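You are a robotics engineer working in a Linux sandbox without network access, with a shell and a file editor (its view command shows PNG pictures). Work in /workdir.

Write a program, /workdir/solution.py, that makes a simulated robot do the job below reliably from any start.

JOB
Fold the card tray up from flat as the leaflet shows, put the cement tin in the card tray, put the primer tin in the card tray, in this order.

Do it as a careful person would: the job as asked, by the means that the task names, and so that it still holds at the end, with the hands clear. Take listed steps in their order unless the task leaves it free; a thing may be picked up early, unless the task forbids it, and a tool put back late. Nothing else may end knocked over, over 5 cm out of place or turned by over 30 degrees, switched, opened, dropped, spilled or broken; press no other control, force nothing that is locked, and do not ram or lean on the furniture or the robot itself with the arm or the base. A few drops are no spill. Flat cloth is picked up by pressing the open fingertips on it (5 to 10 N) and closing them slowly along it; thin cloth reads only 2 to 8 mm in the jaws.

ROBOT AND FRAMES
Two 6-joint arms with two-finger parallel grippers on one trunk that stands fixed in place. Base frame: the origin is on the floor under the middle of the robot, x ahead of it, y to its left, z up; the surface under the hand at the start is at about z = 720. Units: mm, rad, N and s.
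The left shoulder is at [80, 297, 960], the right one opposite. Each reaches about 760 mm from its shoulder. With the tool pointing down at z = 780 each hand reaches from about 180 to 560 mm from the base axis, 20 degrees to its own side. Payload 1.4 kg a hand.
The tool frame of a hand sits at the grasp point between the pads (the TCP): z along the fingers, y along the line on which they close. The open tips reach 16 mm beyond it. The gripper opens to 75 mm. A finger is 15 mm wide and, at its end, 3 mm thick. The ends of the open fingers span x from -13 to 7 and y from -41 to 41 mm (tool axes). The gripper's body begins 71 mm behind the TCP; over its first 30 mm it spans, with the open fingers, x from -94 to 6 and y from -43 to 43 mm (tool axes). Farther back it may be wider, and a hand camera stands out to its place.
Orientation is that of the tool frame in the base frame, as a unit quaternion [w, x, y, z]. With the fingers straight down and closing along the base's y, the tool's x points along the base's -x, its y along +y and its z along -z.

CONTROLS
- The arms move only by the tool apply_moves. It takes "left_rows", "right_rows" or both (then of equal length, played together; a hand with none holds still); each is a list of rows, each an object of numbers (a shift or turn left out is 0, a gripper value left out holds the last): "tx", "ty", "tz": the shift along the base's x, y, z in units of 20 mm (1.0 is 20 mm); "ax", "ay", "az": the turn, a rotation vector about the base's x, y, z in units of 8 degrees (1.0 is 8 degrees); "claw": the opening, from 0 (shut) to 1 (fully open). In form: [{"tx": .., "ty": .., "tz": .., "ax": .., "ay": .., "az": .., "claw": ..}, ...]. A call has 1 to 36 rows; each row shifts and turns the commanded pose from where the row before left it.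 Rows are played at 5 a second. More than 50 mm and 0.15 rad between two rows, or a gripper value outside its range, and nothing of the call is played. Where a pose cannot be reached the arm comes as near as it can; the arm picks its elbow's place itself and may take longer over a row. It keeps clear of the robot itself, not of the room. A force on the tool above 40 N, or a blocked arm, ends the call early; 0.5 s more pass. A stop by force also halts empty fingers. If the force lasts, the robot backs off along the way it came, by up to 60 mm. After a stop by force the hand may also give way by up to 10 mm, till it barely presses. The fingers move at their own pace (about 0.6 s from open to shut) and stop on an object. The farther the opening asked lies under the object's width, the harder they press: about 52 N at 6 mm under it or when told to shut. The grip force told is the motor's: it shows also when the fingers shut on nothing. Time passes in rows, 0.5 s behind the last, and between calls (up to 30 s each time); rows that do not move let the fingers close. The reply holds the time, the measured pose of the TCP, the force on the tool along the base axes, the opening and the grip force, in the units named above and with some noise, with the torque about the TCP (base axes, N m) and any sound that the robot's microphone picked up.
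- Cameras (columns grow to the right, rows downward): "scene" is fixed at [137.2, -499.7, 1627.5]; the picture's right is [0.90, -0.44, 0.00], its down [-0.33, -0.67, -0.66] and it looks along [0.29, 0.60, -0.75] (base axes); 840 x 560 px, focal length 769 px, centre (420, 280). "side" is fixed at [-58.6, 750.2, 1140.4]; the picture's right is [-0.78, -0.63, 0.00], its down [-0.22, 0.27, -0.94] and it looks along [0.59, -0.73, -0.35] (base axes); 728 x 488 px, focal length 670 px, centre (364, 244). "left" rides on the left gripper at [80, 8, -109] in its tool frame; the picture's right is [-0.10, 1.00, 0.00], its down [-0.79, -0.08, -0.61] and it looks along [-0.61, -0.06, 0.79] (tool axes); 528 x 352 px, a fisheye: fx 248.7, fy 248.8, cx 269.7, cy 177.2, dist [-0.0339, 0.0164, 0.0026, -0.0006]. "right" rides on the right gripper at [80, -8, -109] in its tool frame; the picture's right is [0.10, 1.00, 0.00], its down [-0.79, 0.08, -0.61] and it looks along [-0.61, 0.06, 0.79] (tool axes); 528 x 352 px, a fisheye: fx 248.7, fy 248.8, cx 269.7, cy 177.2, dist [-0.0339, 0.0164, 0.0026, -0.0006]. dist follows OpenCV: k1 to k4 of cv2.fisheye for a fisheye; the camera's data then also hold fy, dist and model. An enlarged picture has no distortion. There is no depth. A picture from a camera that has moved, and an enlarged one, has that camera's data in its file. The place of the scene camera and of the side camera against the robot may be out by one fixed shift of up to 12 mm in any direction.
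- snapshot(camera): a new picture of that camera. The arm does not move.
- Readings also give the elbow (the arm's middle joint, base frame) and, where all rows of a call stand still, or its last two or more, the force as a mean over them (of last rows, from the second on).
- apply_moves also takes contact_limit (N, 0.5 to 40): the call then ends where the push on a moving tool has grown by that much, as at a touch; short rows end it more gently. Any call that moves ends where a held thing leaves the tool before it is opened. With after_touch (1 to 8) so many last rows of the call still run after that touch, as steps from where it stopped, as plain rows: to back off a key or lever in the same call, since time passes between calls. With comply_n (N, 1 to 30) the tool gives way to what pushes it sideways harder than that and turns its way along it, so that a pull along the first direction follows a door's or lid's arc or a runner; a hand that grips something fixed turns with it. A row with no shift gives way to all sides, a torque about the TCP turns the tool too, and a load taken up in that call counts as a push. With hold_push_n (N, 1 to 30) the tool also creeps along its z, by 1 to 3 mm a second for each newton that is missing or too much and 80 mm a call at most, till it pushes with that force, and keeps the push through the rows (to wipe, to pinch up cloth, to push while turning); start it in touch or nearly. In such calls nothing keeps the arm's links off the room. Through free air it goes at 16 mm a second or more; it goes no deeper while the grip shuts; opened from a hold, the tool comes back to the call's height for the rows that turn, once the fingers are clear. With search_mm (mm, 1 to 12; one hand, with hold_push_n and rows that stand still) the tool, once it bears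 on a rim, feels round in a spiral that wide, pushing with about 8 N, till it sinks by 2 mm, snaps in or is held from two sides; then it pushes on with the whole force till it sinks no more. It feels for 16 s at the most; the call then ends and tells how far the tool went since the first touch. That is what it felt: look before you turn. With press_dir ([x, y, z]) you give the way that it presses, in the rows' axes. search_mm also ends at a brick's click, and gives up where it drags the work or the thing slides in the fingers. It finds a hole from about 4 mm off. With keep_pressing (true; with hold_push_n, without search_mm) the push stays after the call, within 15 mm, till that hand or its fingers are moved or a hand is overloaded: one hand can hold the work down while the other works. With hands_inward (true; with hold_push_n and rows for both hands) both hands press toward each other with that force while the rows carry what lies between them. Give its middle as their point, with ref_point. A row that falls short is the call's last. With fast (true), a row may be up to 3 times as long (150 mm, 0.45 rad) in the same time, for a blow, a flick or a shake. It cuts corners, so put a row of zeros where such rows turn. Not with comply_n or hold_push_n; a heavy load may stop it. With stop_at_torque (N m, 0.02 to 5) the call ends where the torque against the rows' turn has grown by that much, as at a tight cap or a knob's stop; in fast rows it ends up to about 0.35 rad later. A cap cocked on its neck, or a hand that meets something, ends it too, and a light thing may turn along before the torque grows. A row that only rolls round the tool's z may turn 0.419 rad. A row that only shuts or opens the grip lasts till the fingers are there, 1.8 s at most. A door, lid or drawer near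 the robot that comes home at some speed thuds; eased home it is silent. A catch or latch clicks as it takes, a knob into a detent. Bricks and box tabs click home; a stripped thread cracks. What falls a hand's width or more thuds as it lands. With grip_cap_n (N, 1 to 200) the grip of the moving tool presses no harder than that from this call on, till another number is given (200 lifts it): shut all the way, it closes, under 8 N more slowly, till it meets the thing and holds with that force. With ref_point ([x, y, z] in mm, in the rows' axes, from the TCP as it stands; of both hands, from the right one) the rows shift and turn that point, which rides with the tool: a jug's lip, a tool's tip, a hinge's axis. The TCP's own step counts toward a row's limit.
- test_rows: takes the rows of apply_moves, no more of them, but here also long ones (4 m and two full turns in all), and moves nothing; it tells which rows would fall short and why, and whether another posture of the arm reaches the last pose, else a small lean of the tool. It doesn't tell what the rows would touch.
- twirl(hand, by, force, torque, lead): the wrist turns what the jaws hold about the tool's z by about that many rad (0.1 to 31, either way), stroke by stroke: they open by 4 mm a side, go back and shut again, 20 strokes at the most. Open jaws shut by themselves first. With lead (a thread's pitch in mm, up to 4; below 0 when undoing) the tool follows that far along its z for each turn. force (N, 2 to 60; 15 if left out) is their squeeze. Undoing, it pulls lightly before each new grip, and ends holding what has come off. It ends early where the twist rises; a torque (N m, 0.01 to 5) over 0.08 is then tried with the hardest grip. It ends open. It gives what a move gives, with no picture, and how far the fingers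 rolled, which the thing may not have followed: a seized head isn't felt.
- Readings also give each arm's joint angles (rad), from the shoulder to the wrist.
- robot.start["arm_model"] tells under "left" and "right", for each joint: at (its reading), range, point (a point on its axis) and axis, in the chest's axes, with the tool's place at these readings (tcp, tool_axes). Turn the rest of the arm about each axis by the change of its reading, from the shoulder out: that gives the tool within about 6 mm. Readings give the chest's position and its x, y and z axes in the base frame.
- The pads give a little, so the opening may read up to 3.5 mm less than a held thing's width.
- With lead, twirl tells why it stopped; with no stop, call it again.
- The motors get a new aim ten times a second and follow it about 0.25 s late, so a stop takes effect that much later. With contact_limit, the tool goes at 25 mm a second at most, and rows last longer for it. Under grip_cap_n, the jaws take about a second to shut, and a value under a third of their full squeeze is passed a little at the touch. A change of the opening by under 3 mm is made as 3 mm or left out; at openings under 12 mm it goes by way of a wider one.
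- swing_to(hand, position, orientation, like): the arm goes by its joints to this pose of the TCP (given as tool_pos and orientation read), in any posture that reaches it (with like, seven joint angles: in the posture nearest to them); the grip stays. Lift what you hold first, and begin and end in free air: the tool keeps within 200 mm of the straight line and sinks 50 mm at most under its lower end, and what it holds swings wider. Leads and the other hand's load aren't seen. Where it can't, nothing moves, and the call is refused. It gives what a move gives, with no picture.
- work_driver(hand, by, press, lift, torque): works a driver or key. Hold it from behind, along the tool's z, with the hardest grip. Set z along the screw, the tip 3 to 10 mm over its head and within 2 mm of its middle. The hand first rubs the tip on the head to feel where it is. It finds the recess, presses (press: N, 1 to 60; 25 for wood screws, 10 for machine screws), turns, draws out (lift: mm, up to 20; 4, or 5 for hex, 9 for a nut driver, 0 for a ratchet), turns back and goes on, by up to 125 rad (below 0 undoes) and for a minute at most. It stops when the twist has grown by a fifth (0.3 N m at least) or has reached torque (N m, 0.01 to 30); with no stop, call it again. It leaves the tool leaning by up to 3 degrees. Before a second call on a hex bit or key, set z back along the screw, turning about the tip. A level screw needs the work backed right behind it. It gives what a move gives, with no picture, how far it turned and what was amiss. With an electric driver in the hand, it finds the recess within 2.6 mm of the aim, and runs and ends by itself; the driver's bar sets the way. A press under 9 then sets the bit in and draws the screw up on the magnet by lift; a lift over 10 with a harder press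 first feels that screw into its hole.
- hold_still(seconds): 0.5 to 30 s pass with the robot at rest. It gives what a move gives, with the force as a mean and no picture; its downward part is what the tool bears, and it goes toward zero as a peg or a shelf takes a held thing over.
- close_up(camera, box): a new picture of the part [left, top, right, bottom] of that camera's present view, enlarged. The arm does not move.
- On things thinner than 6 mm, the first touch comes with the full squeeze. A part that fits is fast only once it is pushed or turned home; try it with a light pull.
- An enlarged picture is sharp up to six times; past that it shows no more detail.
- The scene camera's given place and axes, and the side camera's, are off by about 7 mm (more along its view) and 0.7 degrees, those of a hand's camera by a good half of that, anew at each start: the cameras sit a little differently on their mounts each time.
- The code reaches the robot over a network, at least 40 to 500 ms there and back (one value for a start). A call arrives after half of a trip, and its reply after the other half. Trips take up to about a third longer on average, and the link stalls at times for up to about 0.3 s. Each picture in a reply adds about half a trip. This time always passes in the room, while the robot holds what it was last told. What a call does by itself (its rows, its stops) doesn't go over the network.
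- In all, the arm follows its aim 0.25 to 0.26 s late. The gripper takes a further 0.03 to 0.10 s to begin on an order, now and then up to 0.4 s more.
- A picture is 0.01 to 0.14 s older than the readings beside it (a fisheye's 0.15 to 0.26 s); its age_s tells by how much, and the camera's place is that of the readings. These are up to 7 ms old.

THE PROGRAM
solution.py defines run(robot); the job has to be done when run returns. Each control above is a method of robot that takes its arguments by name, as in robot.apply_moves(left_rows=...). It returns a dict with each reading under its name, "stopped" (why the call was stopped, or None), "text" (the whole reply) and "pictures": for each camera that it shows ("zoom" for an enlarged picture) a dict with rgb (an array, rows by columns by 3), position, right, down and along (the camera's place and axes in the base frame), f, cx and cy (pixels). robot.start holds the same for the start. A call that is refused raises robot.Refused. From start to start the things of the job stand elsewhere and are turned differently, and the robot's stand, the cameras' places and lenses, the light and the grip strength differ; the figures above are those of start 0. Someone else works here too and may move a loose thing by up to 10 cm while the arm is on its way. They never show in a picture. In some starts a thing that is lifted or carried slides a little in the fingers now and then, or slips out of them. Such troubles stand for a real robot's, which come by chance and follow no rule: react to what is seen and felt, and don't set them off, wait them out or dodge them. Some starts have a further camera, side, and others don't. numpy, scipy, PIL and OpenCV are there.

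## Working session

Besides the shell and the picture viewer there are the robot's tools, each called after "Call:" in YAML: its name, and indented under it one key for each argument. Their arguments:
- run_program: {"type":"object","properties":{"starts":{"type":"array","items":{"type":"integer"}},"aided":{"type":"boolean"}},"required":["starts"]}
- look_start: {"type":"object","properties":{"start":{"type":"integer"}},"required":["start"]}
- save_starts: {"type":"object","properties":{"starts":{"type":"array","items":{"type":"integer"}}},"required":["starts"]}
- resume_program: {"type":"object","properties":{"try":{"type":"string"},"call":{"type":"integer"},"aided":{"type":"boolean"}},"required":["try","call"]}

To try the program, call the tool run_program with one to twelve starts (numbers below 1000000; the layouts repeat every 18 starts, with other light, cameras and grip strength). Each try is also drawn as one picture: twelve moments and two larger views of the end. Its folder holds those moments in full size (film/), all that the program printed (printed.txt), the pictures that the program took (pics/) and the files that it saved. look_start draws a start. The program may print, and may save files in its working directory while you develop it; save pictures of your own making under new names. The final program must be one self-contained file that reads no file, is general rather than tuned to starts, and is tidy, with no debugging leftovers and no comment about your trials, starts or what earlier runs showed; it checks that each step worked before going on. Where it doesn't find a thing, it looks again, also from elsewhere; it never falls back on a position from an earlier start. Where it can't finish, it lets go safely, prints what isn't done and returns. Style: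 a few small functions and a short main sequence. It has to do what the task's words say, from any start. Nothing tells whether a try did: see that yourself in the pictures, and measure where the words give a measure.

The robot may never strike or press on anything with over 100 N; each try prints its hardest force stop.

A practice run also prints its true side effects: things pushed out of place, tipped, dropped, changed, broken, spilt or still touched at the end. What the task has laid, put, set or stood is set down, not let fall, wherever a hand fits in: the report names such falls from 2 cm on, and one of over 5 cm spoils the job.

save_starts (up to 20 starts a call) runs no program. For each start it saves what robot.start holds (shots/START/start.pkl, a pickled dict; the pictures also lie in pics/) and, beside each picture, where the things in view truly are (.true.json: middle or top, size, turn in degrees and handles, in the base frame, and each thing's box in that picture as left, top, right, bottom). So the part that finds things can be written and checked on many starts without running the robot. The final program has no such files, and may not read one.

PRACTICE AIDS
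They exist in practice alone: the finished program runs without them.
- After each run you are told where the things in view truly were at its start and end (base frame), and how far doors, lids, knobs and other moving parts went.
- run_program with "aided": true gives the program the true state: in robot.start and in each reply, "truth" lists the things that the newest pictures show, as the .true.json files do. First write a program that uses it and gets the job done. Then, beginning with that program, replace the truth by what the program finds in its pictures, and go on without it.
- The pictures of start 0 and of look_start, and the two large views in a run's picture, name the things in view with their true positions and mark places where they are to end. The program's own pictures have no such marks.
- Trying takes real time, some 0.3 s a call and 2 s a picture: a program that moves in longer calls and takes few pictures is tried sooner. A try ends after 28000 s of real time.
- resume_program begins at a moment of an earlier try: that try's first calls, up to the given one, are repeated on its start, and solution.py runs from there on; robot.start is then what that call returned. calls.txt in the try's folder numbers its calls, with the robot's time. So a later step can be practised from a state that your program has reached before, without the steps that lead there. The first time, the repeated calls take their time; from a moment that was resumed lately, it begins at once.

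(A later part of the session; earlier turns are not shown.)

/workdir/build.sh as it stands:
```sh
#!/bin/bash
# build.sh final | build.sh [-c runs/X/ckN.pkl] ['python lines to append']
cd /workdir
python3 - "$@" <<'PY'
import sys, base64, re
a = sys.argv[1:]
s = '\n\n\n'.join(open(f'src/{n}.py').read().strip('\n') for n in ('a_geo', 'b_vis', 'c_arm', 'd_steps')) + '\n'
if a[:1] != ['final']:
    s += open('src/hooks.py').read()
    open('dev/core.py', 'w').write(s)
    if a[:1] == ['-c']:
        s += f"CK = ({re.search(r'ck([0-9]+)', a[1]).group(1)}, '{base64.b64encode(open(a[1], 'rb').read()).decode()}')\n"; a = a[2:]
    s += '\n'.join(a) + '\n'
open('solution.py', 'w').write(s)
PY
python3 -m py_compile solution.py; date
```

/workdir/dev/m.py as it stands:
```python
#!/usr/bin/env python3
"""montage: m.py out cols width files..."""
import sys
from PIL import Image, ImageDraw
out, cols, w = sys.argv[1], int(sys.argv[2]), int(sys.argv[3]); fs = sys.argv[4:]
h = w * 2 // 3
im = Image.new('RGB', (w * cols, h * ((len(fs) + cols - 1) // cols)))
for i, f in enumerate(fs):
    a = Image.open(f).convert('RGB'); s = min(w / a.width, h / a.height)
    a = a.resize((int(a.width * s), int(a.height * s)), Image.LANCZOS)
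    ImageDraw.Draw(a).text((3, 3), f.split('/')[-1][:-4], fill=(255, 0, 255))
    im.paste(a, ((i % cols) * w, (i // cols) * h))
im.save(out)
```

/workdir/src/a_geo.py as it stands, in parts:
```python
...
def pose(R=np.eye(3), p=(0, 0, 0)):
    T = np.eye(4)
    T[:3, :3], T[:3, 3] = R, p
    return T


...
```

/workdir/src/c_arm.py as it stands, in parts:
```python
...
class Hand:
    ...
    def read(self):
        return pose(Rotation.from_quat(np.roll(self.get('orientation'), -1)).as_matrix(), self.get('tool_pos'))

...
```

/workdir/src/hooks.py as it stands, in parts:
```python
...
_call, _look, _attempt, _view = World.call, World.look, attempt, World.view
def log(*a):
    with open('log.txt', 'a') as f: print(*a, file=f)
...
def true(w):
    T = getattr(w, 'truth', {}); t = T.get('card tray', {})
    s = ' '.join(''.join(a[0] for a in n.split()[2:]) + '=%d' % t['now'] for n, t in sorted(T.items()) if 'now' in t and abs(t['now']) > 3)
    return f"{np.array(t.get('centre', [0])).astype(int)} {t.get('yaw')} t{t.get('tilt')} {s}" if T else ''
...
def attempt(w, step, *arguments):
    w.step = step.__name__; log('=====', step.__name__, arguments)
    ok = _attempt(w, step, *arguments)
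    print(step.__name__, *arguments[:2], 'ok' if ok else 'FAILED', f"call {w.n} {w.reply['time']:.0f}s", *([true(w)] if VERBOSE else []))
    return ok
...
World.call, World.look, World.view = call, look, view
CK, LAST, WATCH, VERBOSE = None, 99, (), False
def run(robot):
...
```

```bash
cd /workdir/runs/046_start0; awk '/close_first_end/,0' log.txt | grep -v "^[0-9]* [0-9]*s . [0-9]* .*o [0-9.]* $" | cut -c1-230 | head -50
```

```text
===== close_first_end ()
124 LOOK l  agree 0.97 cpu 0.2 [418.6 255.1  97.9] w+=66 w-=75 e++=82 e+-=83 e-+=82 e--=84 | true [422 252 721] 97.0 t0 bw=65 fw=75 lbe=80 lfe=81 rbe=81 rfe=81
131 LOOK r  agree 0.98 cpu 0.2 [431.2 272.  108.9] w+=80 w-=75 e++=82 e+-=83 e-+=82 e--=84 | true [435 268 725] 109.0 t3 bw=81 fw=75 lbe=80 lfe=81 rbe=81 rfe=81
133 LOOK r  agree 0.98 cpu 0.2 [431.1 271.3 108.3] w+=80 w-=75 e++=82 e+-=83 e-+=82 e--=84 | true [435 268 725] 109.0 t3 bw=81 fw=75 lbe=80 lfe=81 rbe=81 rfe=81
135 LOOK r  agree 0.96 cpu 0.2 [431.  270.6 107.9] w+=80 w-=75 e++=82 e+-=83 e-+=82 e--=85 | true [435 268 725] 109.0 t3 bw=81 fw=75 lbe=80 lfe=81 rbe=81 rfe=81
157 LOOK l FAILED agree -0.05 cpu 0.3 [431.  270.6 107.9] w+=80 w-=75 e++=82 e+-=83 o+=48 t+=27 i+=3 e-+=82 e--=85 | true [493 296 723] 83.0 t1 bw=64 fw=75 lbe=80 lfe=68 rbe=81 rfe=81
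   stand clear <run_path>.Trouble: the card is not where it was
168 LOOK l  agree 0.85 cpu 0.2 [483.8 297.1  83.1] w+=93 w-=72 e++=82 e+-=83 o+=30 t+=28 i+=3 e-+=82 e--=69 | true [491 299 721] 82.0 t0 bw=63 fw=75 lbe=80 lfe=68 rbe=81 rfe=81
170 LOOK l FAILED agree 0.46 cpu 0.2 [483.8 297.1  83.1] w+=93 w-=72 e++=82 e+-=83 o+=30 t+=28 i+=3 e-+=82 e--=69 | true [491 299 721] 82.0 t0 bw=63 fw=75 lbe=80 lfe=68 rbe=81 rfe=81
   stand clear <run_path>.Trouble: the card is not where it was
181 LOOK l  agree 0.93 cpu 0.2 [485.  295.4  83.2] w+=94 w-=70 e++=82 e+-=83 o+=11 t+=59 i+=3 e-+=82 e--=69 | true [491 299 721] 82.0 t0 bw=63 fw=75 lbe=80 lfe=68 rbe=81 rfe=81
183 LOOK l  agree 0.59 cpu 0.2 [485.2 298.2  82.6] w+=94 w-=73 e++=82 e+-=75 o+=3 t+=64 i+=3 e-+=82 e--=69 | true [491 299 721] 82.0 t0 bw=63 fw=75 lbe=80 lfe=68 rbe=81 rfe=81
   stand clear <run_path>.Trouble: the left jaws read 0.0 mm, not 2.1
198 LOOK l  agree 0.79 cpu 0.2 [471.1 300.6  87.3] w+=94 w-=71 e++=82 e+-=75 o+=3 t+=64 i+=3 e-+=82 e--=69 | true [480 304 721] 86.0 t0 bw=55 fw=75 lbe=80 lfe=68 rbe=81 rfe=81
200 LOOK l  agree 0.60 cpu 0.2 [471.7 303.5  86.8] w+=80 w-=72 e++=69 e+-=79 o+=2 t+=65 i+=3 e-+=82 e--=69 | true [480 304 721] 86.0 t0 bw=55 fw=75 lbe=80 lfe=68 rbe=81 rfe=81
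   stand clear <run_path>.Trouble: the right hand cannot reach [487. 182. 830.]
216 LOOK l  agree 0.90 cpu 0.2 [441.7 281.3 108.8] w+=83 w-=73 e++=69 e+-=79 t+=47 i+=3 e-+=82 e--=65 | true [452 281 721] 109.0 t0 bw=65 fw=74 lbe=80 lfe=68 rbe=80 rfe=81
218 LOOK l  agree 0.88 cpu 0.2 [442.4 280.2 108.8] w+=68 w-=72 e++=82 e+-=80 t+=44 i+=3 e-+=82 e--=66 | true [452 281 721] 109.0 t0 bw=65 fw=74 lbe=80 lfe=68 rbe=80 rfe=81
225 LOOK r  agree 0.93 cpu 0.2 [431.6 275.8 108.9] w+=80 w-=73 e++=83 e+-=81 t+=44 i+=3 e-+=77 e--=67 | true [439 273 723] 110.0 t1 bw=82 fw=74 lbe=80 lfe=68 rbe=80 rfe=81
227 LOOK r  agree 0.94 cpu 0.2 [430.2 274.4 108.4] w+=80 w-=74 e++=83 e+-=81 t+=45 i+=3 e-+=78 e--=67 | true [439 273 723] 110.0 t1 bw=83 fw=74 lbe=80 lfe=68 rbe=80 rfe=81
229 LOOK r  agree 0.92 cpu 0.2 [429.5 273.7 108.3] w+=80 w-=74 e++=83 e+-=80 t+=45 i+=3 e-+=79 e--=68 | true [439 273 723] 110.0 t1 bw=83 fw=74 lbe=80 lfe=68 rbe=80 rfe=81
251 LOOK l  agree 0.88 cpu 0.3 [432.5 271.  109.7] w+=80 w-=74 e++=82 e+-=81 o+=50 t+=25 e-+=79 e--=67 | true [440 273 722] 110.0 t0 bw=83 fw=75 lbe=92 lfe=92 rbe=81 rfe=81 row=49 rwt=26
253 LOOK l  agree 0.87 cpu 0.2 [432.7 270.9 109.7] w+=80 w-=74 e++=82 e+-=82 o+=52 t+=24 e-+=78 e--=67 | true [440 273 722] 110.0 t0 bw=83 fw=75 lbe=92 lfe=92 rbe=81 rfe=81 row=49 rwt=26
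266 LOOK l  agree 0.78 cpu 0.2 [428.3 272.  111.2] w+=80 w-=90 e++=82 e+-=82 o+=52 t+=24 e-+=78 e--=67 | true [435 272 723] 111.0 t1 bw=66 fw=89 lbe=91 lfe=91 rbe=81 rfe=85 row=47 rwt=26
268 LOOK l  agree 0.61 cpu 0.2 [426.8 271.2 110.8] w+=80 w-=89 e++=82 e+-=82 o+=51 t+=24 e-+=78 e--=67 | true [435 272 723] 111.0 t1 bw=65 fw=89 lbe=91 lfe=91 rbe=81 rfe=85 row=47 rwt=26
281 LOOK l  agree 0.90 cpu 0.2 [427.8 273.9 110.1] w+=91 w-=89 e++=82 e+-=81 o+=51 t+=24 e-+=78 e--=67 | true [436 272 722] 111.0 t0 bw=91 fw=89 lbe=91 lfe=91 rbe=87 rfe=84 row=44 rwt=26
284 LOOK l  agree 0.92 cpu 0.2 [426.8 275.  109.8] w+=92 w-=88 e++=82 e+-=81 o+=51 t+=26 e-+=79 e--=67 | true [437 273 721] 111.0 t0 bw=91 fw=89 lbe=91 lfe=91 rbe=87 rfe=84 row=44 rwt=26
   stand clear <run_path>.Trouble: the tab did not click
```

```bash
cd /workdir/runs/046_start6; awk '/fold_first_wall/,/fold_second/' log.txt | grep -v "^[0-9]* [0-9]*s . [0-9]* .*o [0-9.]* $" | cut -c1-130 | head -30; grep LOOK log.txt | sed -n '26,40p' | cut -c1-170
```

```text
===== fold_first_wall ()
6 LOOK l  agree 0.99 cpu 0.2 [441.5  91.1  95.9]  | true [444  86 721] -84.0 t0 
15 LOOK l  agree 0.99 cpu 0.2 [292.4 462.5 101.6]  | true [306 453 722] -78.0 t0 
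17 LOOK l  agree 0.99 cpu 0.2 [297.1 459.3 101.8]  | true [306 453 722] -78.0 t0 
25 LOOK l  agree 0.99 cpu 0.2 [287.4 480.8 100.2]  | true [295 474 721] -80.0 t0 
27 LOOK l  agree 0.99 cpu 0.2 [287.6 480.4 100.2]  | true [295 474 721] -80.0 t0 
35 LOOK l  agree 0.99 cpu 0.2 [286.5 480.2  99.8]  | true [294 473 721] -80.0 t0 
37 LOOK l  agree 0.99 cpu 0.2 [286.5 480.   99.8]  | true [294 473 721] -80.0 t0 
45 LOOK l  agree 0.99 cpu 0.2 [286.2 479.9  99.4]  | true [293 473 721] -81.0 t0 
47 LOOK l  agree 0.99 cpu 0.2 [286.1 479.7  99.4]  | true [293 473 721] -81.0 t0 
55 LOOK l  agree 0.99 cpu 0.2 [285.1 479.9  98.9]  | true [291 473 721] -81.0 t0 
57 LOOK l  agree 0.99 cpu 0.2 [285.  479.8  98.9]  | true [291 473 721] -81.0 t0 
65 LOOK l  agree 0.99 cpu 0.2 [284.4 481.   98.8]  | true [291 475 721] -81.0 t0 
67 LOOK l  agree 0.99 cpu 0.2 [284.2 480.8  98.8]  | true [291 475 721] -81.0 t0 
75 LOOK l  agree 0.99 cpu 0.2 [285.  479.8  98.8]  | true [291 475 721] -81.0 t0 
   stand clear <run_path>.Trouble: the card does not slide to the edge
86 LOOK l  agree 0.99 cpu 0.2 [289.5 481.1  98.7]  | true [291 475 721] -81.0 t0 
88 LOOK l  agree 0.99 cpu 0.2 [287.5 481.3  98.8]  | true [291 475 721] -81.0 t0 
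96 LOOK l  agree 0.99 cpu 0.2 [282.5 478.   97.3]  | true [286 472 721] -83.0 t0 
98 LOOK l  agree 0.99 cpu 0.2 [282.1 478.1  97.3]  | true [286 472 721] -83.0 t0 
106 LOOK l  agree 0.99 cpu 0.2 [284.5 479.7  96.4]  | true [289 474 721] -83.0 t0 
108 LOOK l  agree 0.99 cpu 0.2 [284.3 479.7  96.4]  | true [289 474 721] -83.0 t0 
116 LOOK l  agree 0.99 cpu 0.2 [289.2 481.7  95.3]  | true [294 476 721] -84.0 t0 
119 LOOK l  agree 0.97 cpu 0.2 [288.9 482.4  95.3]  | true [294 476 721] -84.0 t0 
125 LOOK l  agree 0.73 cpu 0.2 [305.7 479.6  94.4] w+=36 | true [313 476 725] -86.0 t2 fw=33
135 LOOK l  agree 0.98 cpu 0.2 [288.3 478.1  89.5] w-=77 | true [294 471 721] 90.0 t0 fw=74
===== fold_second_wall ()
144 LOOK l  agree 0.64 cpu 0.2 [307.2 474.4  87.8] w+=36 w-=77 | true [313 469 728] 88.0 t5 bw=29 fw=74
154 LOOK l  agree 0.98 cpu 0.2 [394.9 381.4  80.5] w+=66 w-=76 | true [398 376 721] 81.0 t0 bw=63 fw=74
156 LOOK l  agree 0.99 cpu 0.2 [396.  381.4  80.9] w+=65 w-=75 | true [398 376 721] 81.0 t0 bw=63 fw=74
166 LOOK l  agree 0.95 cpu 0.3 [405.8 387.6  76.3] w+=66 w-=74 e--=83 | true [408 379 721] 76.0 t0 bw=63 fw=75 lfe=80
168 LOOK l  agree 0.96 cpu 0.2 [405.9 387.7  76.3] w+=66 w-=74 e--=83 | true [408 379 721] 76.0 t0 bw=63 fw=75 lfe=80
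178 LOOK l  agree 0.97 cpu 0.3 [396.8 397.4  79.9] w+=65 w-=75 e-+=81 e--=82 | true [396 389 721] 80.0 t0 bw=63 fw=74 lbe=80 lfe=80
180 LOOK l  agree 0.94 cpu 0.2 [391.4 397.4  80.5] w+=66 w-=75 e-+=81 e--=83 | true [396 389 721] 80.0 t0 bw=63 fw=74 lbe=80 lfe=80
189 LOOK l  agree 0.98 cpu 0.2 [406.4 262.   98.3] w+=65 w-=75 e-+=81 e--=83 | true [408 255 721] 98.0 t0 bw=63 fw=74 lbe=80 lfe=80
191 LOOK l  agree 0.99 cpu 0.2 [407.  261.8  98.2] w+=65 w-=75 e-+=81 e--=83 | true [408 255 721] 98.0 t0 bw=63 fw=74 lbe=80 lfe=80
201 LOOK l  agree 0.93 cpu 0.3 [427.7 254.3 108.7] w+=65 w-=73 e+-=80 e-+=81 e--=83 | true [430 249 721] 109.0 t0 bw=63 fw=75 lbe=80 lfe=80 rfe=77
210 LOOK l  agree 0.98 cpu 0.2 [425.7 251.7 108.7] w+=64 w-=74 e+-=74 e-+=81 e--=79 | true [430 249 721] 109.0 t0 bw=63 fw=75 lbe=80 lfe=80 rfe=77
219 LOOK l  agree 0.98 cpu 0.2 [425.5 251.  108.7] w+=64 w-=74 e+-=74 e-+=81 e--=78 | true [430 249 721] 109.0 t0 bw=63 fw=75 lbe=80 lfe=80 rfe=77
228 LOOK l  agree 0.98 cpu 0.2 [425.9 251.2 108.6] w+=64 w-=74 e+-=74 e-+=81 e--=79 | true [430 249 721] 109.0 t0 bw=63 fw=75 lbe=80 lfe=80 rfe=77
237 LOOK l  agree 0.98 cpu 0.2 [425.5 251.2 108.8] w+=64 w-=74 e+-=74 e-+=81 e--=79 | true [430 249 721] 109.0 t0 bw=63 fw=75 lbe=80 lfe=80 rfe=77
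```

```bash
cd /workdir/runs/046_start0; sed -n '/^124 LOOK/,/^157 LOOK/p' log.txt | cut -c1-110; sed -n '/^284 LOOK/,$p' log.txt | cut -c1-110 | head -20; python3 ../../dev/m.py /workdir/dev/t.png 2 700 v135.jpg v157.jpg v168.jpg v251.jpg
```

```text
124 LOOK l  agree 0.97 cpu 0.2 [418.6 255.1  97.9] w+=66 w-=75 e++=82 e+-=83 e-+=82 e--=84 | true [422 252 721
125 274s l 4  -> [70. 62. 27.] [  0. -23. -52.] F [-3.  0.  1.] o 39.6 
126 275s l 2  -> [70. 60. 18.] [  0. -23. -53.] F [-2.  0.  1.] o 39.6 
127 276s l 2  -> [68. 59. 18.] [  0. -23. -53.] F [-1.  1. -1.] o 39.6 
128 278s l 3 [0] -> [68. 59. 19.] [  0. -23. -52.] F [-0. -1. -0.] o 2.2 
129 280s l 5  -> [70. 55. 23.] [  1.  -5. -57.] F [-1. -0. -1.] o 2.2 
130 286s r 30 [45] -> [-105.  -11.  113.] [  0. -38. -42.] F [-3. -3.  0.] o 45.0 
131 LOOK r  agree 0.98 cpu 0.2 [431.2 272.  108.9] w+=80 w-=75 e++=82 e+-=83 e-+=82 e--=84 | true [435 268 725
132 289s r 5  -> [-104.  -12.   58.] [ -0. -39. -42.] F [-5. -7.  1.] o 45.0 
133 LOOK r  agree 0.98 cpu 0.2 [431.1 271.3 108.3] w+=80 w-=75 e++=82 e+-=83 e-+=82 e--=84 | true [435 268 725
134 291s r 5  -> [-103.  -14.   31.] [  0. -39. -42.] F [0. 1. 0.] o 45.0 
135 LOOK r  agree 0.96 cpu 0.2 [431.  270.6 107.9] w+=80 w-=75 e++=82 e+-=83 e-+=82 e--=85 | true [435 268 725
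136 293s r 3  -> [-103.  -13.   15.] [ -0. -38. -42.] F [0. 0. 1.] o 45.0 
137 294s r 2  -> [-103.  -12.    6.] [  0. -39. -42.] F [ 3.  6. -0.] o 45.0 
138 296s r 3 [0] -> [-103.  -12.    6.] [  0. -39. -42.] F [-1. -1.  0.] o 2.2 
139 297s l 3 [19] -> [67. 56. 22.] [  1.  -5. -57.] F [-0.  0. -1.] o 19.1 
140 299s l 7 [36] -> [66. 61. 97.] [  1.  -5. -57.] F [-1. -1. -1.] o 36.2 
141 305s l 26 [0] -> [249.   8.  72.] [-44.  -0. -37.] F [-0. -1.  1.] o 0.0 
142 306s r 4  -> [-105.  -14.    4.] [  8. -39. -41.] F [2. 2. 3.] o 2.0 
143 308s l 6  -> [223.   9.  16.] [-44.  -0. -37.] F [ 0. -1.  0.] o 0.0 
144 310s l 4  -> [183.  10.  10.] [-44.   0. -37.] F [ 3.  5. -3.] o 0.0 
145 311s l 2  -> [182.  11.   9.] [-44.   0. -37.] F [ 0. -0. -1.] o 0.0 
146 312s l 2  -> [179.  10.  22.] [-44.  -0. -37.] F [ 1.  2. -1.] o 0.0 
147 314s r 4  -> [-104.  -21.    8.] [  1. -40. -41.] F [-4. -8.  3.] o 2.2 
148 316s r 7  -> [-102.  -24.    1.] [ -1. -40. -41.] F [ 1. -1.  6.] o 2.5 
149 317s l 5 [10] -> [166.  10.  47.] [-45.   0. -36.] F [-3. -3.  1.] o 10.1 
150 319s l 3 [25] -> [157.  11.  56.] [-45.   0. -35.] F [ 1.  1. -1.] o 25.0 
151 320s l 5 [38] -> [133.  11.  59.] [-45.   0. -36.] F [ 0.  2. -0.] o 38.0 
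152 322s l 6 [38] -> [99. 11. 57.] [-45.   1. -35.] F [ 1.  1. -0.] o 38.0 
153 324s l 5 [38] -> [90. 10. 44.] [-33.   1. -47.] F [ 2.  2. -1.] o 38.0 
154 328s l 15  -> [194.   9. 115.] [-44.   0. -36.] F [ 1. -0. -2.] o 38.0 
155 330s r 8  -> [-102.  -22.    6.] [  1. -40. -41.] F [2. 2. 1.] o 2.2 
156 336s l 24 [75] -> [130.  -0. 114.] [ -0.   0. -57.] F [ 0.  1. -0.] o 75.1 
157 LOOK l FAILED agree -0.05 cpu 0.3 [431.  270.6 107.9] w+=80 w-=75 e++=82 e+-=83 o+=48 t+=27 i+=3 e-+=82 e-
284 LOOK l  agree 0.92 cpu 0.2 [426.8 275.  109.8] w+=92 w-=88 e++=82 e+-=81 o+=51 t+=26 e-+=79 e--=67 | true 
285 545s l 5  -> [190.   9.  63.] [-44.   0. -37.] F [-1.  0.  1.] o 24.5 
286 546s l 2  -> [187.  11.  60.] [-44.  -0. -37.] F [ 2.  2. -0.] o 24.5 
287 548s l 6 [25] -> [150.  14.  55.] [-45.   0. -35.] F [ 1.  2. -1.] o 24.5 
288 550s l 4 [38] -> [133.  12.  58.] [-45.   0. -35.] F [-1.  2. -1.] o 38.5 
289 552s l 5 [38] -> [107.  11.  52.] [-45.   1. -35.] F [ 0.  1. -0.] o 38.5 
290 553s l 4 [30] -> [102.   9.  47.] [-39.   1. -42.] F [-0.  3.  4.] o 30.6 
291 555s l 5 [26] -> [102.   9.  44.] [-26.   0. -51.] F [-1.  4. 10.] o 25.7 
292 556s l 4 [42] -> [85.  9. 36.] [-23.   0. -53.] F [1. 3. 5.] o 41.8 
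293 558s l 4 [42] -> [85.  9. 23.] [-12.   0. -56.] F [-1. -0.  3.] o 41.8 
294 560s l 3 [38] -> [92.  8. 10.] [ -4.  -0. -57.] F [-1. -1.  1.] o 39.1 
295 561s l 4 [28] -> [92.  8. 10.] [ -1.  -0. -57.] F [1. 1. 2.] o 28.1 
296 562s l 3 [22] -> [96.  9. 10.] [ -1.  -0. -57.] F [-2. -0. -0.] o 22.1 
297 564s l 3 [16] -> [99.  8.  9.] [ -1.  -0. -57.] F [ 0. -0.  0.] o 16.4 
298 566s l 3 [12] -> [101.   8.   9.] [ -1.  -0. -57.] F [ 4.  1. -1.] o 11.0 
299 568s l 6 [0] -> [102.   8.   9.] [ -1.  -0. -57.] F [ 2. -2. -0.] o 8.6 
300 570s l 3 [22] -> [98.  8.  8.] [ -2.  -0. -57.] F [-0. -0.  2.] o 22.9 
301 572s l 7 [36] -> [98. 12. 78.] [ -2.   0. -57.] F [-1.  0. -2.] o 35.8 
   stand clear <run_path>.Trouble: the tab did not click
302 573s l 3 [36] -> [97. 12. 75.] [ -2.  -0. -57.] F [0. 0. 0.] o 35.8 
```

View /workdir/dev/t.png

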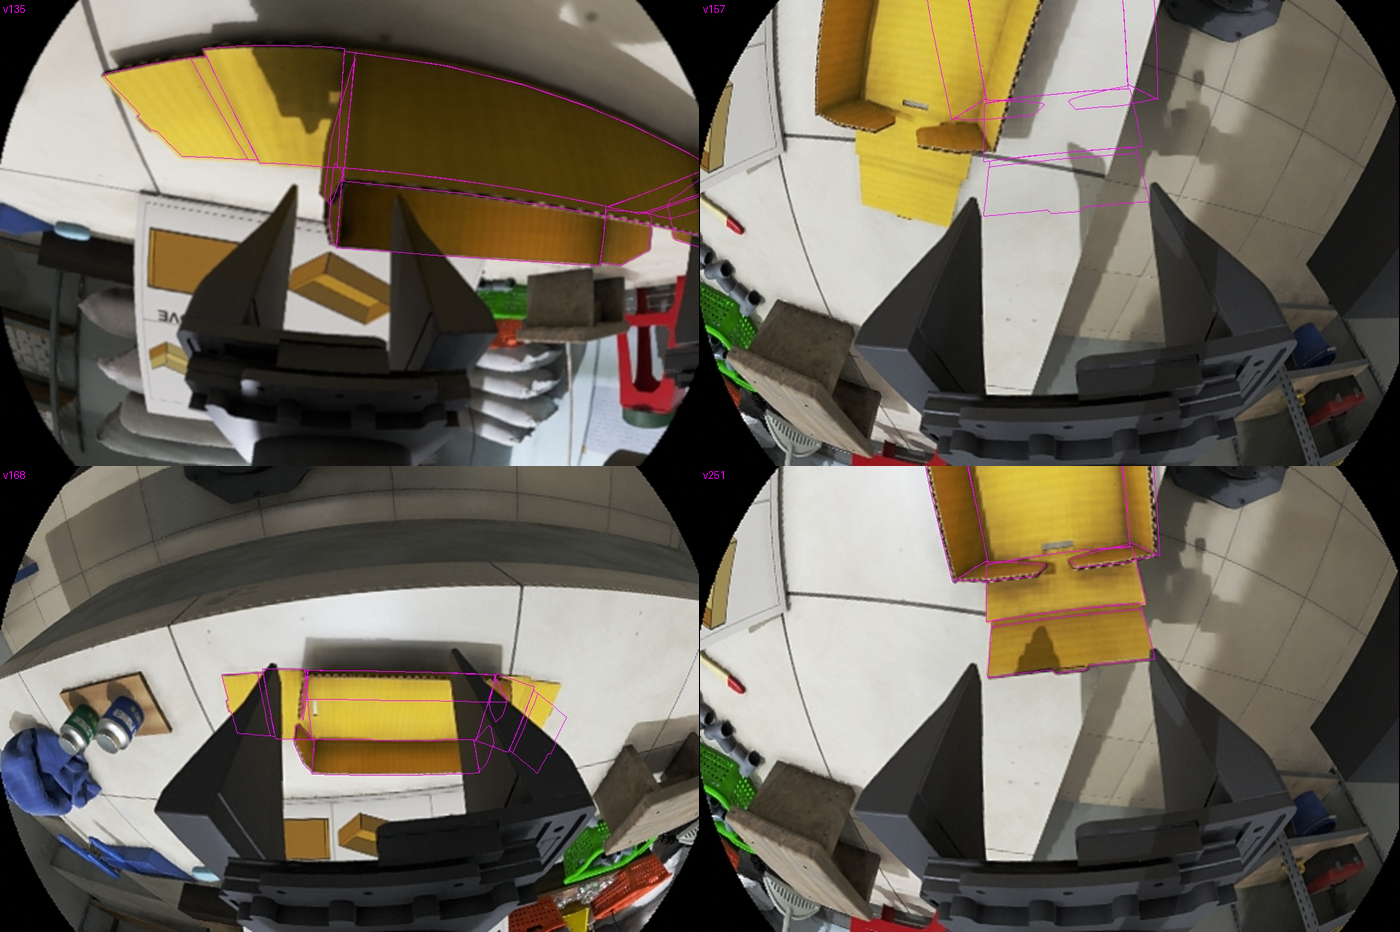

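```bash
cd /workdir; python3 - <<'EOF'
p='src/hooks.py'; s=open(p).read()
s=s.replace("    ok = _attempt(w, step, *arguments)\n","""    if ONCE:
        try: step(w, *arguments); ok = True
        except Trouble as t: print(t); ok = False
    else: ok = _attempt(w, step, *arguments)
""")
s=s.replace("CK, LAST, WATCH, VERBOSE = None, 99, (), False","CK, LAST, WATCH, VERBOSE, ONCE = None, 99, (), False, False")
s=s.replace("""' '.join(''.join(a[0] for a in n.split()[2:]) + '=%d' % t['now'] for n, t in sorted(T.items()) if 'now' in t and abs(t['now']) > 3)""","""' '.join(''.join(a[0] for a in n.split()[2:]) + '=%d' % t['now'] for n, t in sorted(T.items()) if 'now' in t and abs(t['now']) > 3)""")
open(p,'w').write(s)
EOF
./build.sh -c runs/046_start0/ck7.pkl 'WATCH=("close_first_end",); ONCE=True; LAST=7'
```

```text
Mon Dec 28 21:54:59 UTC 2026
```

Call:
resume_program:
  try: "046_start0"
  call: 122
  aided: true

```text
start 0: the program ran to its end; ended at 342 s after 65 calls; force stops 0; side effects: sales tray left front ear is still touched; picture: runs/047_start0/film.png
truly, at the start (base frame, mm): card tray middle [538.0, 239.0, 721.0], turned -98.0 degrees; cement tin middle [449.0, -167.0, 764.0], turned 1.0 degrees; card tray inside top [542.0, 238.0, 723.0], turned -98.0 degrees; primer tin middle [446.0, -67.0, 764.0], turned 1.0 degrees; card tray front wall middle [463.0, 249.0, 721.0], turned to -0.0 degrees (shut 90.0, open 0.0); card tray right front ear middle [447.0, 123.0, 721.0], turned to 0.0 degrees (shut 90.0, open 0.0); blue t-shirt middle [564.0, -406.0, 765.0], its own corners (two of the hem, then the upper outer ends) [[663.0, -450.0, 722.0], [630.0, -431.0, 721.0], [660.0, -366.0, 750.0], [661.0, -381.0, 724.0]],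 the middle of its top edge [505.0, -384.0, 798.0], 12% lying open; card tray left front ear middle [483.0, 375.0, 721.0], turned to 0.0 degrees (shut 90.0, open 0.0); card tray right outer wall middle [519.0, 107.0, 721.0], turned to 0.0 degrees (shut 90.0, open 0.0); card tray right wall top middle [515.0, 80.0, 721.0], turned to -0.0 degrees (shut 90.0, open 0.0); card tray left outer wall middle [557.0, 370.0, 721.0], turned to 0.0 degrees (shut 90.0, open 0.0); card tray right inner wall middle [511.0, 54.0, 721.0], turned to -0.0 degrees (shut 90.0, open 0.0); card tray back wall middle [613.0, 228.0, 721.0], turned to -0.0 degrees (shut 90.0, open 0.0); card tray left wall top middle [561.0, 397.0, 721.0], turned to -0.0 degrees (shut 90.0, open 0.0); card tray right back ear middle [593.0, 102.0, 721.0], turned to 0.0 degrees (shut 90.0, open 0.0); card tray left inner wall middle [565.0, 423.0, 721.0], turned to -0.0 degrees (shut 90.0, open 0.0)
truly, at the end (base frame, mm): card tray middle [484.0, 297.0, 725.0], turned 85.0 degrees; cement tin middle [449.0, -167.0, 764.0], turned 1.0 degrees; card tray inside top [480.0, 298.0, 726.0], turned 85.0 degrees; primer tin middle [446.0, -67.0, 764.0], turned 1.0 degrees; card tray left outer wall middle [474.0, 165.0, 729.0], turned to 1.0 degrees (shut 90.0, open 0.0); card tray left front ear middle [513.0, 183.0, 755.0], turned to 68.6 degrees (shut 90.0, open 0.0); card tray left wall top middle [472.0, 138.0, 730.0], turned to 0.1 degrees (shut 90.0, open 0.0); card tray left back ear middle [435.0, 193.0, 758.0], turned to 80.3 degrees (shut 90.0, open 0.0); card tray left inner wall middle [470.0, 112.0, 732.0], turned to 0.1 degrees (shut 90.0, open 0.0); card tray right back ear middle [452.0, 409.0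, 751.0], turned to 81.1 degrees (shut 90.0, open 0.0); card tray front wall middle [542.0, 293.0, 748.0], turned to 75.5 degrees (shut 90.0, open 0.0); card tray back wall middle [423.0, 303.0, 747.0], turned to 65.0 degrees (shut 90.0, open 0.0); card tray right outer wall middle [495.0, 429.0, 721.0], turned to 1.7 degrees (shut 90.0, open 0.0); card tray right front ear middle [529.0, 403.0, 749.0], turned to 81.7 degrees (shut 90.0, open 0.0); card tray right wall top middle [497.0, 457.0, 721.0], turned to 0.0 degrees (shut 90.0, open 0.0); card tray right inner wall middle [499.0, 483.0, 722.0], turned to 0.0 degrees (shut 90.0, open 0.0)
truly, parts that move: card tray front wall turns from 90 (shut) to 0 (open) degrees: -0 at the start, -0.3 to 139.2 on the way, 75.5 at the end; card tray right front ear turns from 90 (shut) to 0 (open) degrees: 0 at the start, -4 to 154.5 on the way, 81.7 at the end; card tray left front ear turns from 90 (shut) to 0 (open) degrees: 0 at the start, -7.2 to 154.9 on the way, 68.6 at the end; card tray right outer wall turns from 90 (shut) to 0 (open) degrees: 0 at the start, -1.2 to 2.4 on the way, 1.7 at the end; card tray right wall top turns from 90 (shut) to 0 (open) degrees: -0 at the start, -0 to -0 on the way, 0 at the end; card tray left outer wall turns from 90 (shut) to 0 (open) degrees: 0 at the start, -0.1 to 4.3 on the way, 1 at the end; card tray right inner wall turns from 90 (shut) to 0 (open) degrees: -0 at the start, -0 to -0 on the way, 0 at the end; card tray back wall turns from 90 (shut) to 0 (open) degrees: -0 at the start, -0 to 127 on the way, 65 at the end
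the card is not where it was
close_first_end FAILED call 187 342s
```

```bash
cd /workdir/runs/047_start0; cut -c1-120 log.txt | sed -n '8,48p'; ls film | head -20
```

```text
      true [422 252 721] 97.0 t0 bw=65 fw=75 lbe=80 lfe=81 rbe=81 rfe=81
130 277s l 2  -> [67. 59. 19.] [  0. -23. -52.] F [-1. -0.  1.] o 39.6 
      true [422 252 721] 97.0 t0 bw=65 fw=75 lbe=80 lfe=81 rbe=81 rfe=81
132 278s l 3 [0] -> [68. 59. 19.] [  0. -23. -53.] F [ 0.  0. -0.] o 2.2 
      true [426 253 722] 97.0 t0 bw=66 fw=75 lbe=80 lfe=81 rbe=81 rfe=81
134 280s l 5  -> [70. 55. 23.] [  2.  -5. -57.] F [ 0. -0.  4.] o 2.2 
      true [434 268 724] 109.0 t2 bw=82 fw=75 lbe=80 lfe=81 rbe=81 rfe=81
136 287s r 30 [45] -> [-106.  -11.  113.] [  0. -38. -43.] F [1. 0. 1.] o 45.0 
      true [434 268 724] 109.0 t2 bw=82 fw=75 lbe=80 lfe=81 rbe=81 rfe=81
138 LOOK r  agree 0.99 cpu 0.3 [430.5 271.7 109. ] w+=80 w-=75 e++=82 e+-=83 e-+=82 e--=84 | true [434 268 724] 109.0 t2
139 290s r 5  -> [-103.  -12.   64.] [ -0. -39. -42.] F [-2. -2. -1.] o 45.0 
      true [434 268 724] 109.0 t2 bw=82 fw=75 lbe=80 lfe=81 rbe=81 rfe=81
141 LOOK r  agree 0.98 cpu 0.2 [430.4 271.  108.5] w+=80 w-=75 e++=82 e+-=83 e-+=82 e--=84 | true [434 268 724] 109.0 t2
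142 292s r 5  -> [-104.  -14.   30.] [  0. -38. -42.] F [1. 1. 0.] o 45.0 
      true [434 268 724] 109.0 t2 bw=82 fw=75 lbe=80 lfe=81 rbe=81 rfe=81
144 LOOK r  agree 0.97 cpu 0.2 [430.3 270.3 107.7] w+=81 w-=75 e++=82 e+-=83 e-+=82 e--=85 | true [434 268 724] 109.0 t2
145 295s r 3  -> [-105.  -12.    8.] [ -0. -38. -43.] F [-5. -7.  1.] o 45.0 
      true [434 268 724] 109.0 t2 bw=82 fw=75 lbe=80 lfe=81 rbe=81 rfe=81
147 296s r 2  -> [-104.  -13.   11.] [  0. -38. -42.] F [0. 1. 0.] o 45.0 
      true [434 268 724] 109.0 t2 bw=82 fw=75 lbe=80 lfe=81 rbe=81 rfe=81
149 298s r 3 [0] -> [-103.  -13.   10.] [  0. -38. -42.] F [ 1.  3. -1.] o 2.2 
      true [434 268 724] 109.0 t2 bw=82 fw=75 lbe=89 lfe=89 rbe=81 rfe=81
151 299s l 3 [19] -> [66. 57. 22.] [  1.  -5. -57.] F [-0.  0. -0.] o 19.1 
      true [436 269 722] 108.0 t0 bw=70 fw=72 lbe=87 lfe=88 rbe=81 rfe=81
153 302s l 7 [36] -> [64. 61. 96.] [  1.  -5. -57.] F [-0.  0. -3.] o 36.2 
      true [436 269 721] 108.0 t0 bw=66 fw=73 lbe=87 lfe=88 rbe=81 rfe=81
155 308s l 26 [0] -> [248.   8.  71.] [-44.  -0. -37.] F [-4. -7.  1.] o 0.0 
      true [436 269 721] 108.0 t0 bw=65 fw=73 lbe=87 lfe=88 rbe=81 rfe=81
157 309s r 4  -> [-107.  -13.    9.] [  8. -39. -42.] F [2. 3. 1.] o 2.0 
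      true [484 296 723] 81.0 t1 bw=65 fw=70 lbe=72 lfe=60 rbe=81 rfe=81
159 312s l 6  -> [223.   9.  15.] [-44.  -0. -37.] F [0. 0. 1.] o 0.0 
      true [484 296 723] 81.0 t1 bw=65 fw=70 lbe=72 lfe=60 rbe=81 rfe=81
161 313s l 4  -> [182.  10.   9.] [-44.  -0. -37.] F [-2. -2.  1.] o 0.0 
      true [484 296 723] 81.0 t1 bw=65 fw=70 lbe=72 lfe=60 rbe=81 rfe=81
163 315s l 2  -> [182.   9.  10.] [-44.   0. -37.] F [-2. -1. -1.] o 0.0 
      true [484 296 723] 81.0 t1 bw=65 fw=70 lbe=72 lfe=60 rbe=81 rfe=81
165 316s l 2  -> [179.   8.  23.] [-44.  -0. -37.] F [-0.  2. -1.] o 0.0 
      true [484 296 723] 81.0 t1 bw=65 fw=70 lbe=72 lfe=60 rbe=81 rfe=81
167 318s r 4  -> [-102.  -19.   16.] [  1. -39. -42.] F [-2. -4.  2.] o 2.2 
      true [486 295 726] 85.0 t2 bw=65 fw=74 lbe=73 lfe=67 rbe=81 rfe=81
169 320s r 7  -> [-100.  -23.    8.] [ -0. -39. -42.] F [ 2. -1.  5.] o 2.5 
00_0s.png
01_22s.png
02_40s.png
03_58s.png
04_81s.png
05_101s.png
06_136s.png
07_169s.png
08_206s.png
09_246s.png
10_290s.png
11_342s.png
```

```bash
cd /workdir
./build.sh -c runs/046_start17/ck9.pkl 'WATCH=("close_second_end",); ONCE=True; LAST=9'
```

```text
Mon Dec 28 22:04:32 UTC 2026
```

Call:
resume_program:
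  try: "046_start17"
  call: 344
  aided: true

```text
start 17: the program ran to its end; ended at 689 s after 106 calls; force stops 0; side effects: none; picture: runs/048_start17/film.png
truly, at the start (base frame, mm): card tray middle [421.0, 262.0, 721.0], turned -91.0 degrees; cement tin middle [475.0, -132.0, 764.0], turned 69.0 degrees; card tray inside top [425.0, 262.0, 723.0], turned -91.0 degrees; primer tin middle [382.0, -96.0, 764.0], turned 69.0 degrees; blue t-shirt middle [463.0, -406.0, 765.0], its own corners (two of the hem, then the upper outer ends) [[563.0, -450.0, 722.0], [530.0, -431.0, 721.0], [560.0, -366.0, 750.0], [560.0, -381.0, 724.0]], the middle of its top edge [405.0, -384.0, 798.0], 12% lying open; card tray front wall middle [345.0, 263.0, 721.0], turned to -0.0 degrees (shut 90.0, open 0.0); card tray right front ear middle [345.0, 136.0, 721.0], turned to 0.0 degrees (shut 90.0, open 0.0); card tray right outer wall middle [419.0, 129.0, 721.0], turned to 0.0 degrees (shut 90.0, open 0.0); card tray right wall top middle [418.0, 102.0, 721.0], turned to -0.0 degrees (shut 90.0, open 0.0); card tray left front ear middle [349.0, 390.0, 721.0], turned to 0.0 degrees (shut 90.0, open 0.0); card tray right inner wall middle [418.0, 75.0, 721.0], turned to -0.0 degrees (shut 90.0, open 0.0); card tray back wall middle [497.0, 260.0, 721.0], turned to -0.0 degrees (shut 90.0, open 0.0); card tray right back ear middle [493.0, 133.0, 721.0], turned to 0.0 degrees (shut 90.0, open 0.0); card tray left outer wall middle [423.0, 394.0, 721.0], turned to 0.0 degrees (shut 90.0, open 0.0); card tray left wall top middle [424.0, 421.0, 721.0], turned to -0.0 degrees (shut 90.0, open 0.0); card tray left back ear middle [497.0, 387.0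, 721.0], turned to 0.0 degrees (shut 90.0, open 0.0)
truly, at the end (base frame, mm): card tray middle [390.0, 261.0, 721.0], turned -68.0 degrees; cement tin middle [475.0, -132.0, 764.0], turned 69.0 degrees; card tray inside top [394.0, 263.0, 723.0], turned -68.0 degrees; primer tin middle [382.0, -96.0, 764.0], turned 69.0 degrees; card tray left wall top middle [351.0, 359.0, 769.0], turned to 91.9 degrees (shut 90.0, open 0.0); card tray left outer wall middle [349.0, 362.0, 746.0], turned to 89.4 degrees (shut 90.0, open 0.0); card tray left inner wall middle [352.0, 355.0, 746.0], turned to 87.2 degrees (shut 90.0, open 0.0); card tray left front ear middle [323.0, 348.0, 744.0], turned to 89.4 degrees (shut 90.0, open 0.0); card tray left back ear middle [378.0, 370.0, 744.0], turned to 89.4 degrees (shut 90.0, open 0.0); card tray front wall middle [342.0, 242.0, 746.0], turned to 89.8 degrees (shut 90.0, open 0.0); card tray back wall middle [438.0, 281.0, 746.0], turned to 89.1 degrees (shut 90.0, open 0.0); card tray right wall top middle [430.0, 164.0, 769.0], turned to 91.9 degrees (shut 90.0, open 0.0); card tray right inner wall middle [428.0, 167.0, 746.0], turned to 87.2 degrees (shut 90.0, open 0.0); card tray right front ear middle [402.0, 153.0, 744.0], turned to 89.4 degrees (shut 90.0, open 0.0); card tray right back ear middle [457.0, 175.0, 744.0], turned to 89.4 degrees (shut 90.0, open 0.0); card tray right outer wall middle [431.0, 161.0, 746.0], turned to 89.4 degrees (shut 90.0, open 0.0)
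truly, parts that move: card tray front wall turns from 90 (shut) to 0 (open) degrees: -0 at the start, -0 to 139.2 on the way, 89.8 at the end; card tray right front ear turns from 90 (shut) to 0 (open) degrees: 0 at the start, -3.5 to 154.9 on the way, 89.4 at the end; card tray right outer wall turns from 90 (shut) to 0 (open) degrees: 0 at the start, -1.1 to 92.8 on the way, 89.4 at the end; card tray right wall top turns from 90 (shut) to 0 (open) degrees: -0 at the start, -0 to 100.2 on the way, 91.9 at the end; card tray left front ear turns from 90 (shut) to 0 (open) degrees: 0 at the start, -6.3 to 154.5 on the way, 89.4 at the end; card tray right inner wall turns from 90 (shut) to 0 (open) degrees: -0 at the start, -0 to 98.8 on the way, 87.2 at the end; card tray back wall turns from 90 (shut) to 0 (open) degrees: -0 at the start, -0 to 125.9 on the way, 89.1 at the end; card tray right back ear turns from 90 (shut) to 0 (open) degrees: 0 at the start, -0.6 to 153.4 on the way, 89.4 at the end
close_second_end ok call 450 689s
```

```bash
cd /workdir/runs/048_start17; cat > /workdir/dev/wl.sh <<'EOF'
#!/bin/bash
# compact view of a WATCH log: wl.sh run from to
awk '/^      true/{sub(/^ +true /,""); printf "   || %s\n", $0; next} {if (NR>1 && !t) printf ""; printf "%s", (/LOOK|NOTE|====/ ? substr($0,1,100) "\n" : substr($0,1,75))}' /workdir/runs/$1/log.txt | sed -n "$2,$3p" | sed -E 's/ +/ /g; s/\. / /g; s/\.\]/]/g'
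EOF
chmod +x /workdir/dev/wl.sh; /workdir/dev/wl.sh 048_start17 14 60 | sed 's/ rbe=.*//'
```

```text
366 611s l 4 -> [184 11 6] [-44 0 -37] F [ 1 2 -0] o 0.0 || [388 262 741] -68.0 t10 bw=89 fw=90 lbe=80 lfe=81
368 612s l 2 -> [182 11 11] [-44 -0 -37] F [ 1 1 -1] o 0.0 || [388 262 741] -68.0 t10 bw=89 fw=90 lbe=80 lfe=81
370 613s l 2 -> [179 10 23] [-44 -0 -37] F [ 1 2 -3] o 0.0 || [388 262 741] -68.0 t10 bw=89 fw=90 lbe=80 lfe=81
372 614s r 4 -> [-103 -13 13] [ 2 -38 -43] F [-1 -1 4] o 8.8 || [389 265 726] -69.0 t3 bw=89 fw=90 lbe=80 lfe=81 liw=7 low=15 lwt=8
374 616s r 7 -> [-103 -12 11] [ -1 -38 -43] F [-3 -4 9] o 8.8 || [389 265 721] -69.0 t0 bw=89 fw=90 lbe=80 lfe=81 liw=8 low=19 lwt=9
376 618s l 5 [10] -> [169 10 41] [-44 -0 -37] F [-1 1 -2] o 9 || [389 265 722] -69.0 t0 bw=89 fw=89 lbe=82 lfe=83 liw=9 low=32 lwt=10
378 620s l 4 [25] -> [158 11 55] [-44 -0 -37] F [-1 3 -2] o 24 || [389 265 722] -69.0 t0 bw=89 fw=89 lbe=85 lfe=86 liw=5 low=53 lwt=6
380 621s l 5 [38] -> [133 10 64] [-44 -0 -36] F [ 2 4 -3] o 37 || [389 265 721] -69.0 t0 bw=89 fw=89 lbe=88 lfe=88 liw=5 low=78 lwt=6
382 623s l 6 [38] -> [104 10 57] [-44 -1 -37] F [-1 5 -0] o 37 || [389 265 721] -69.0 t0 bw=89 fw=89 lbe=90 lfe=90 liw=11 low=90 lwt=31
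384 625s l 5 [38] -> [92 9 49] [-32 -0 -48] F [-0 5 3] o 38.0 || [389 265 721] -69.0 t0 bw=89 fw=89 lbe=90 lfe=90 liw=10 low=90 lwt=67
386 628s l 15 -> [194 12 115] [-44 -0 -37] F [-1 -1 -1] o 37.7 || [389 265 721] -69.0 t0 bw=89 fw=89 lbe=85 lfe=85 low=48 lwt=32
388 631s r 8 -> [-104 -14 14] [ 1 -39 -42] F [1 2 2] o 8.8 || [388 265 723] -68.0 t1 bw=89 fw=89 lbe=85 lfe=85 low=48 lwt=32
390 636s l 25 [75] -> [129 0 116] [ 0 1 -57] F [-0 1 -1] o 7 || [388 265 722] -68.0 t0 bw=89 fw=89 lbe=85 lfe=85 low=48 lwt=32
392 LOOK l agree 0.95 cpu 0.3 [393.3 265.6 112.1] w+=90 w-=90 e++=81 e+-=81 o+=47 t+=28 i+=3 e-+=89
393 639s r 8 -> [-101 -11 11] [ -0 -38 -43] F [-1 -1 8] o 8.8 || [387 264 721] -68.0 t0 bw=89 fw=89 lbe=85 lfe=85 low=48 lwt=32
395 644s l 24 [25] -> [192 11 123] [-43 -0 -37] F [-1 -1 0] o 2 || [387 264 721] -68.0 t0 bw=89 fw=89 lbe=85 lfe=85 low=48 lwt=32
397 LOOK l agree 0.86 cpu 0.2 [393.6 265.6 112.2] w+=90 w-=90 e++=81 e+-=81 o+=48 t+=28 i+=3 e-+=89
398 646s l 5 -> [188 11 64] [-44 -0 -37] F [-1 -0 1] o 25.0 || [387 264 721] -68.0 t0 bw=89 fw=89 lbe=85 lfe=85 low=48 lwt=32
400 648s l 2 -> [188 10 61] [-44 -0 -37] F [-2 -0 1] o 25.0 || [387 264 721] -68.0 t0 bw=89 fw=89 lbe=85 lfe=85 low=48 lwt=32
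402 649s l 6 [25] -> [152 13 57] [-45 0 -35] F [ 1 1 -0] o 25 || [387 264 721] -68.0 t0 bw=89 fw=89 lbe=85 lfe=86 low=53 lwt=32
404 651s l 4 [38] -> [132 10 61] [-45 0 -36] F [-1 1 -1] o 37 || [387 264 721] -68.0 t0 bw=89 fw=89 lbe=87 lfe=87 low=70 lwt=34
406 653s l 5 [38] -> [107 10 55] [-45 0 -35] F [-0 2 -0] o 38 || [387 264 721] -68.0 t0 bw=89 fw=89 lbe=89 lfe=89 low=87 lwt=42
408 654s l 4 [30] -> [101 10 46] [-38 1 -42] F [-1 2 3] o 30 || [387 264 721] -68.0 t0 bw=89 fw=89 lbe=90 lfe=90 liw=7 low=90 lwt=66
410 656s l 5 [26] -> [101 10 35] [-26 0 -51] F [0 1 5] o 26.3 || [387 263 721] -68.0 t0 bw=89 fw=89 lbe=90 lfe=90 liw=12 low=90 lwt=99
412 657s l 4 [42] -> [92 11 32] [-21 1 -53] F [-1 3 -0] o 42.4 || [387 263 721] -68.0 t0 bw=89 fw=89 lbe=90 lfe=90 liw=6 low=90 lwt=97
414 659s l 4 [42] -> [92 10 24] [ -9 1 -57] F [2 2 0] o 40.6 || [387 263 721] -68.0 t0 bw=89 fw=89 lbe=90 lfe=90 liw=22 low=90 lwt=99
416 660s l 3 [38] -> [95 10 22] [ -4 0 -57] F [0 0 1] o 36.9 sto || [388 264 722] -68.0 t0 bw=89 fw=89 lbe=90 lfe=90 liw=30 low=90 lwt=99
418 662s l 5 [28] -> [97 9 18] [ -0 0 -57] F [-2 -0 4] o 28.1 || [389 262 722] -68.0 t0 bw=89 fw=89 lbe=90 lfe=90 liw=46 low=90 lwt=99
420 663s l 3 [22] -> [100 9 18] [ 0 -0 -57] F [-1 1 6] o 20 || [389 261 721] -68.0 t0 bw=89 fw=89 lbe=89 lfe=89 liw=62 low=90 lwt=95
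422 665s l 3 [16] -> [103 9 18] [ 0 0 -57] F [ 0 -1 2] o 16 || [390 261 722] -68.0 t0 bw=88 fw=89 lbe=89 lfe=89 liw=93 low=88 lwt=74
424 666s l 4 [12] -> [105 9 14] [ 0 -0 -57] F [0 1 1] o 12.5 || [390 260 722] -68.0 t0 bw=88 fw=89 lbe=89 lfe=89 liw=99 low=89 lwt=79
426 668s l 6 [0] -> [106 9 14] [ 0 -0 -57] F [1 0 2] o 8.8 NOTE heard: click
 || [390 260 722] -68.0 t0 bw=88 fw=89 lbe=89 lfe=89 liw=100 low=89 lwt=80
428 670s l 3 [22] -> [106 9 14] [ 0 -0 -57] F [-0 -0 1] o 22 || [390 260 722] -68.0 t0 bw=88 fw=89 lbe=89 lfe=89 liw=98 low=89 lwt=80
430 672s l 7 [36] -> [107 11 86] [ 0 0 -57] F [ 2 -0 -1] o 35 || [390 261 722] -68.0 t0 bw=88 fw=89 lbe=89 lfe=89 liw=98 low=89 lwt=80
432 675s l 15 [30] -> [102 -0 74] [ 0 0 -57] F [2 1 0] o 28.9 || [390 261 722] -68.0 t0 bw=89 fw=89 lbe=89 lfe=89 liw=98 low=89 lwt=80
434 676s l 3 -> [102 -1 59] [ 0 -0 -57] F [-1 -1 2] o 28.9 || [390 261 722] -68.0 t0 bw=89 fw=89 lbe=89 lfe=89 liw=98 low=89 lwt=80
436 678s l 2 -> [102 1 56] [ -0 0 -57] F [-1 -0 0] o 28.9 || [390 261 722] -68.0 t0 bw=89 fw=89 lbe=89 lfe=89 liw=98 low=89 lwt=80
438 680s l 9 -> [107 7 47] [ 1 1 -57] F [ 0 -0 14] o 28.6 || [390 261 722] -68.0 t0 bw=89 fw=89 lbe=89 lfe=89 liw=87 low=89 lwt=91
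440 682s l 4 -> [103 3 96] [ 0 0 -57] F [-1 -0 -2] o 28.9 || [390 261 722] -68.0 t0 bw=89 fw=89 lbe=89 lfe=89 liw=87 low=89 lwt=91
442 683s r 3 [19] -> [-104 -14 14] [ -1 -39 -42] F [0 1 0] o 19 || [390 261 721] -68.0 t0 bw=89 fw=89 lbe=89 lfe=89 liw=87 low=89 lwt=91
444 685s r 7 [30] -> [-102 19 87] [ -1 -38 -43] F [ 2 4 -1] o || [390 261 721] -68.0 t0 bw=89 fw=89 lbe=89 lfe=89 liw=87 low=89 lwt=91
446 688s r 11 -> [-360 213 238] [ -0 -0 -57] F [3 1 1] o 29.9 || [390 261 721] -68.0 t0 bw=89 fw=89 lbe=89 lfe=89 liw=87 low=89 lwt=91
448 689s l 3 [75] -> [130 -0 97] [ -0 -0 -57] F [-1 -1 -0] o 74 || [390 261 721] -68.0 t0 bw=89 fw=89 lbe=89 lfe=89 liw=87 low=89 lwt=91
450 LOOK l agree 0.94 cpu 0.3 [395 266.6 112.5] w+=90 w-=90 e++=89 e+-=89 o+=90 t+=88 i+=92 e-+=8
```

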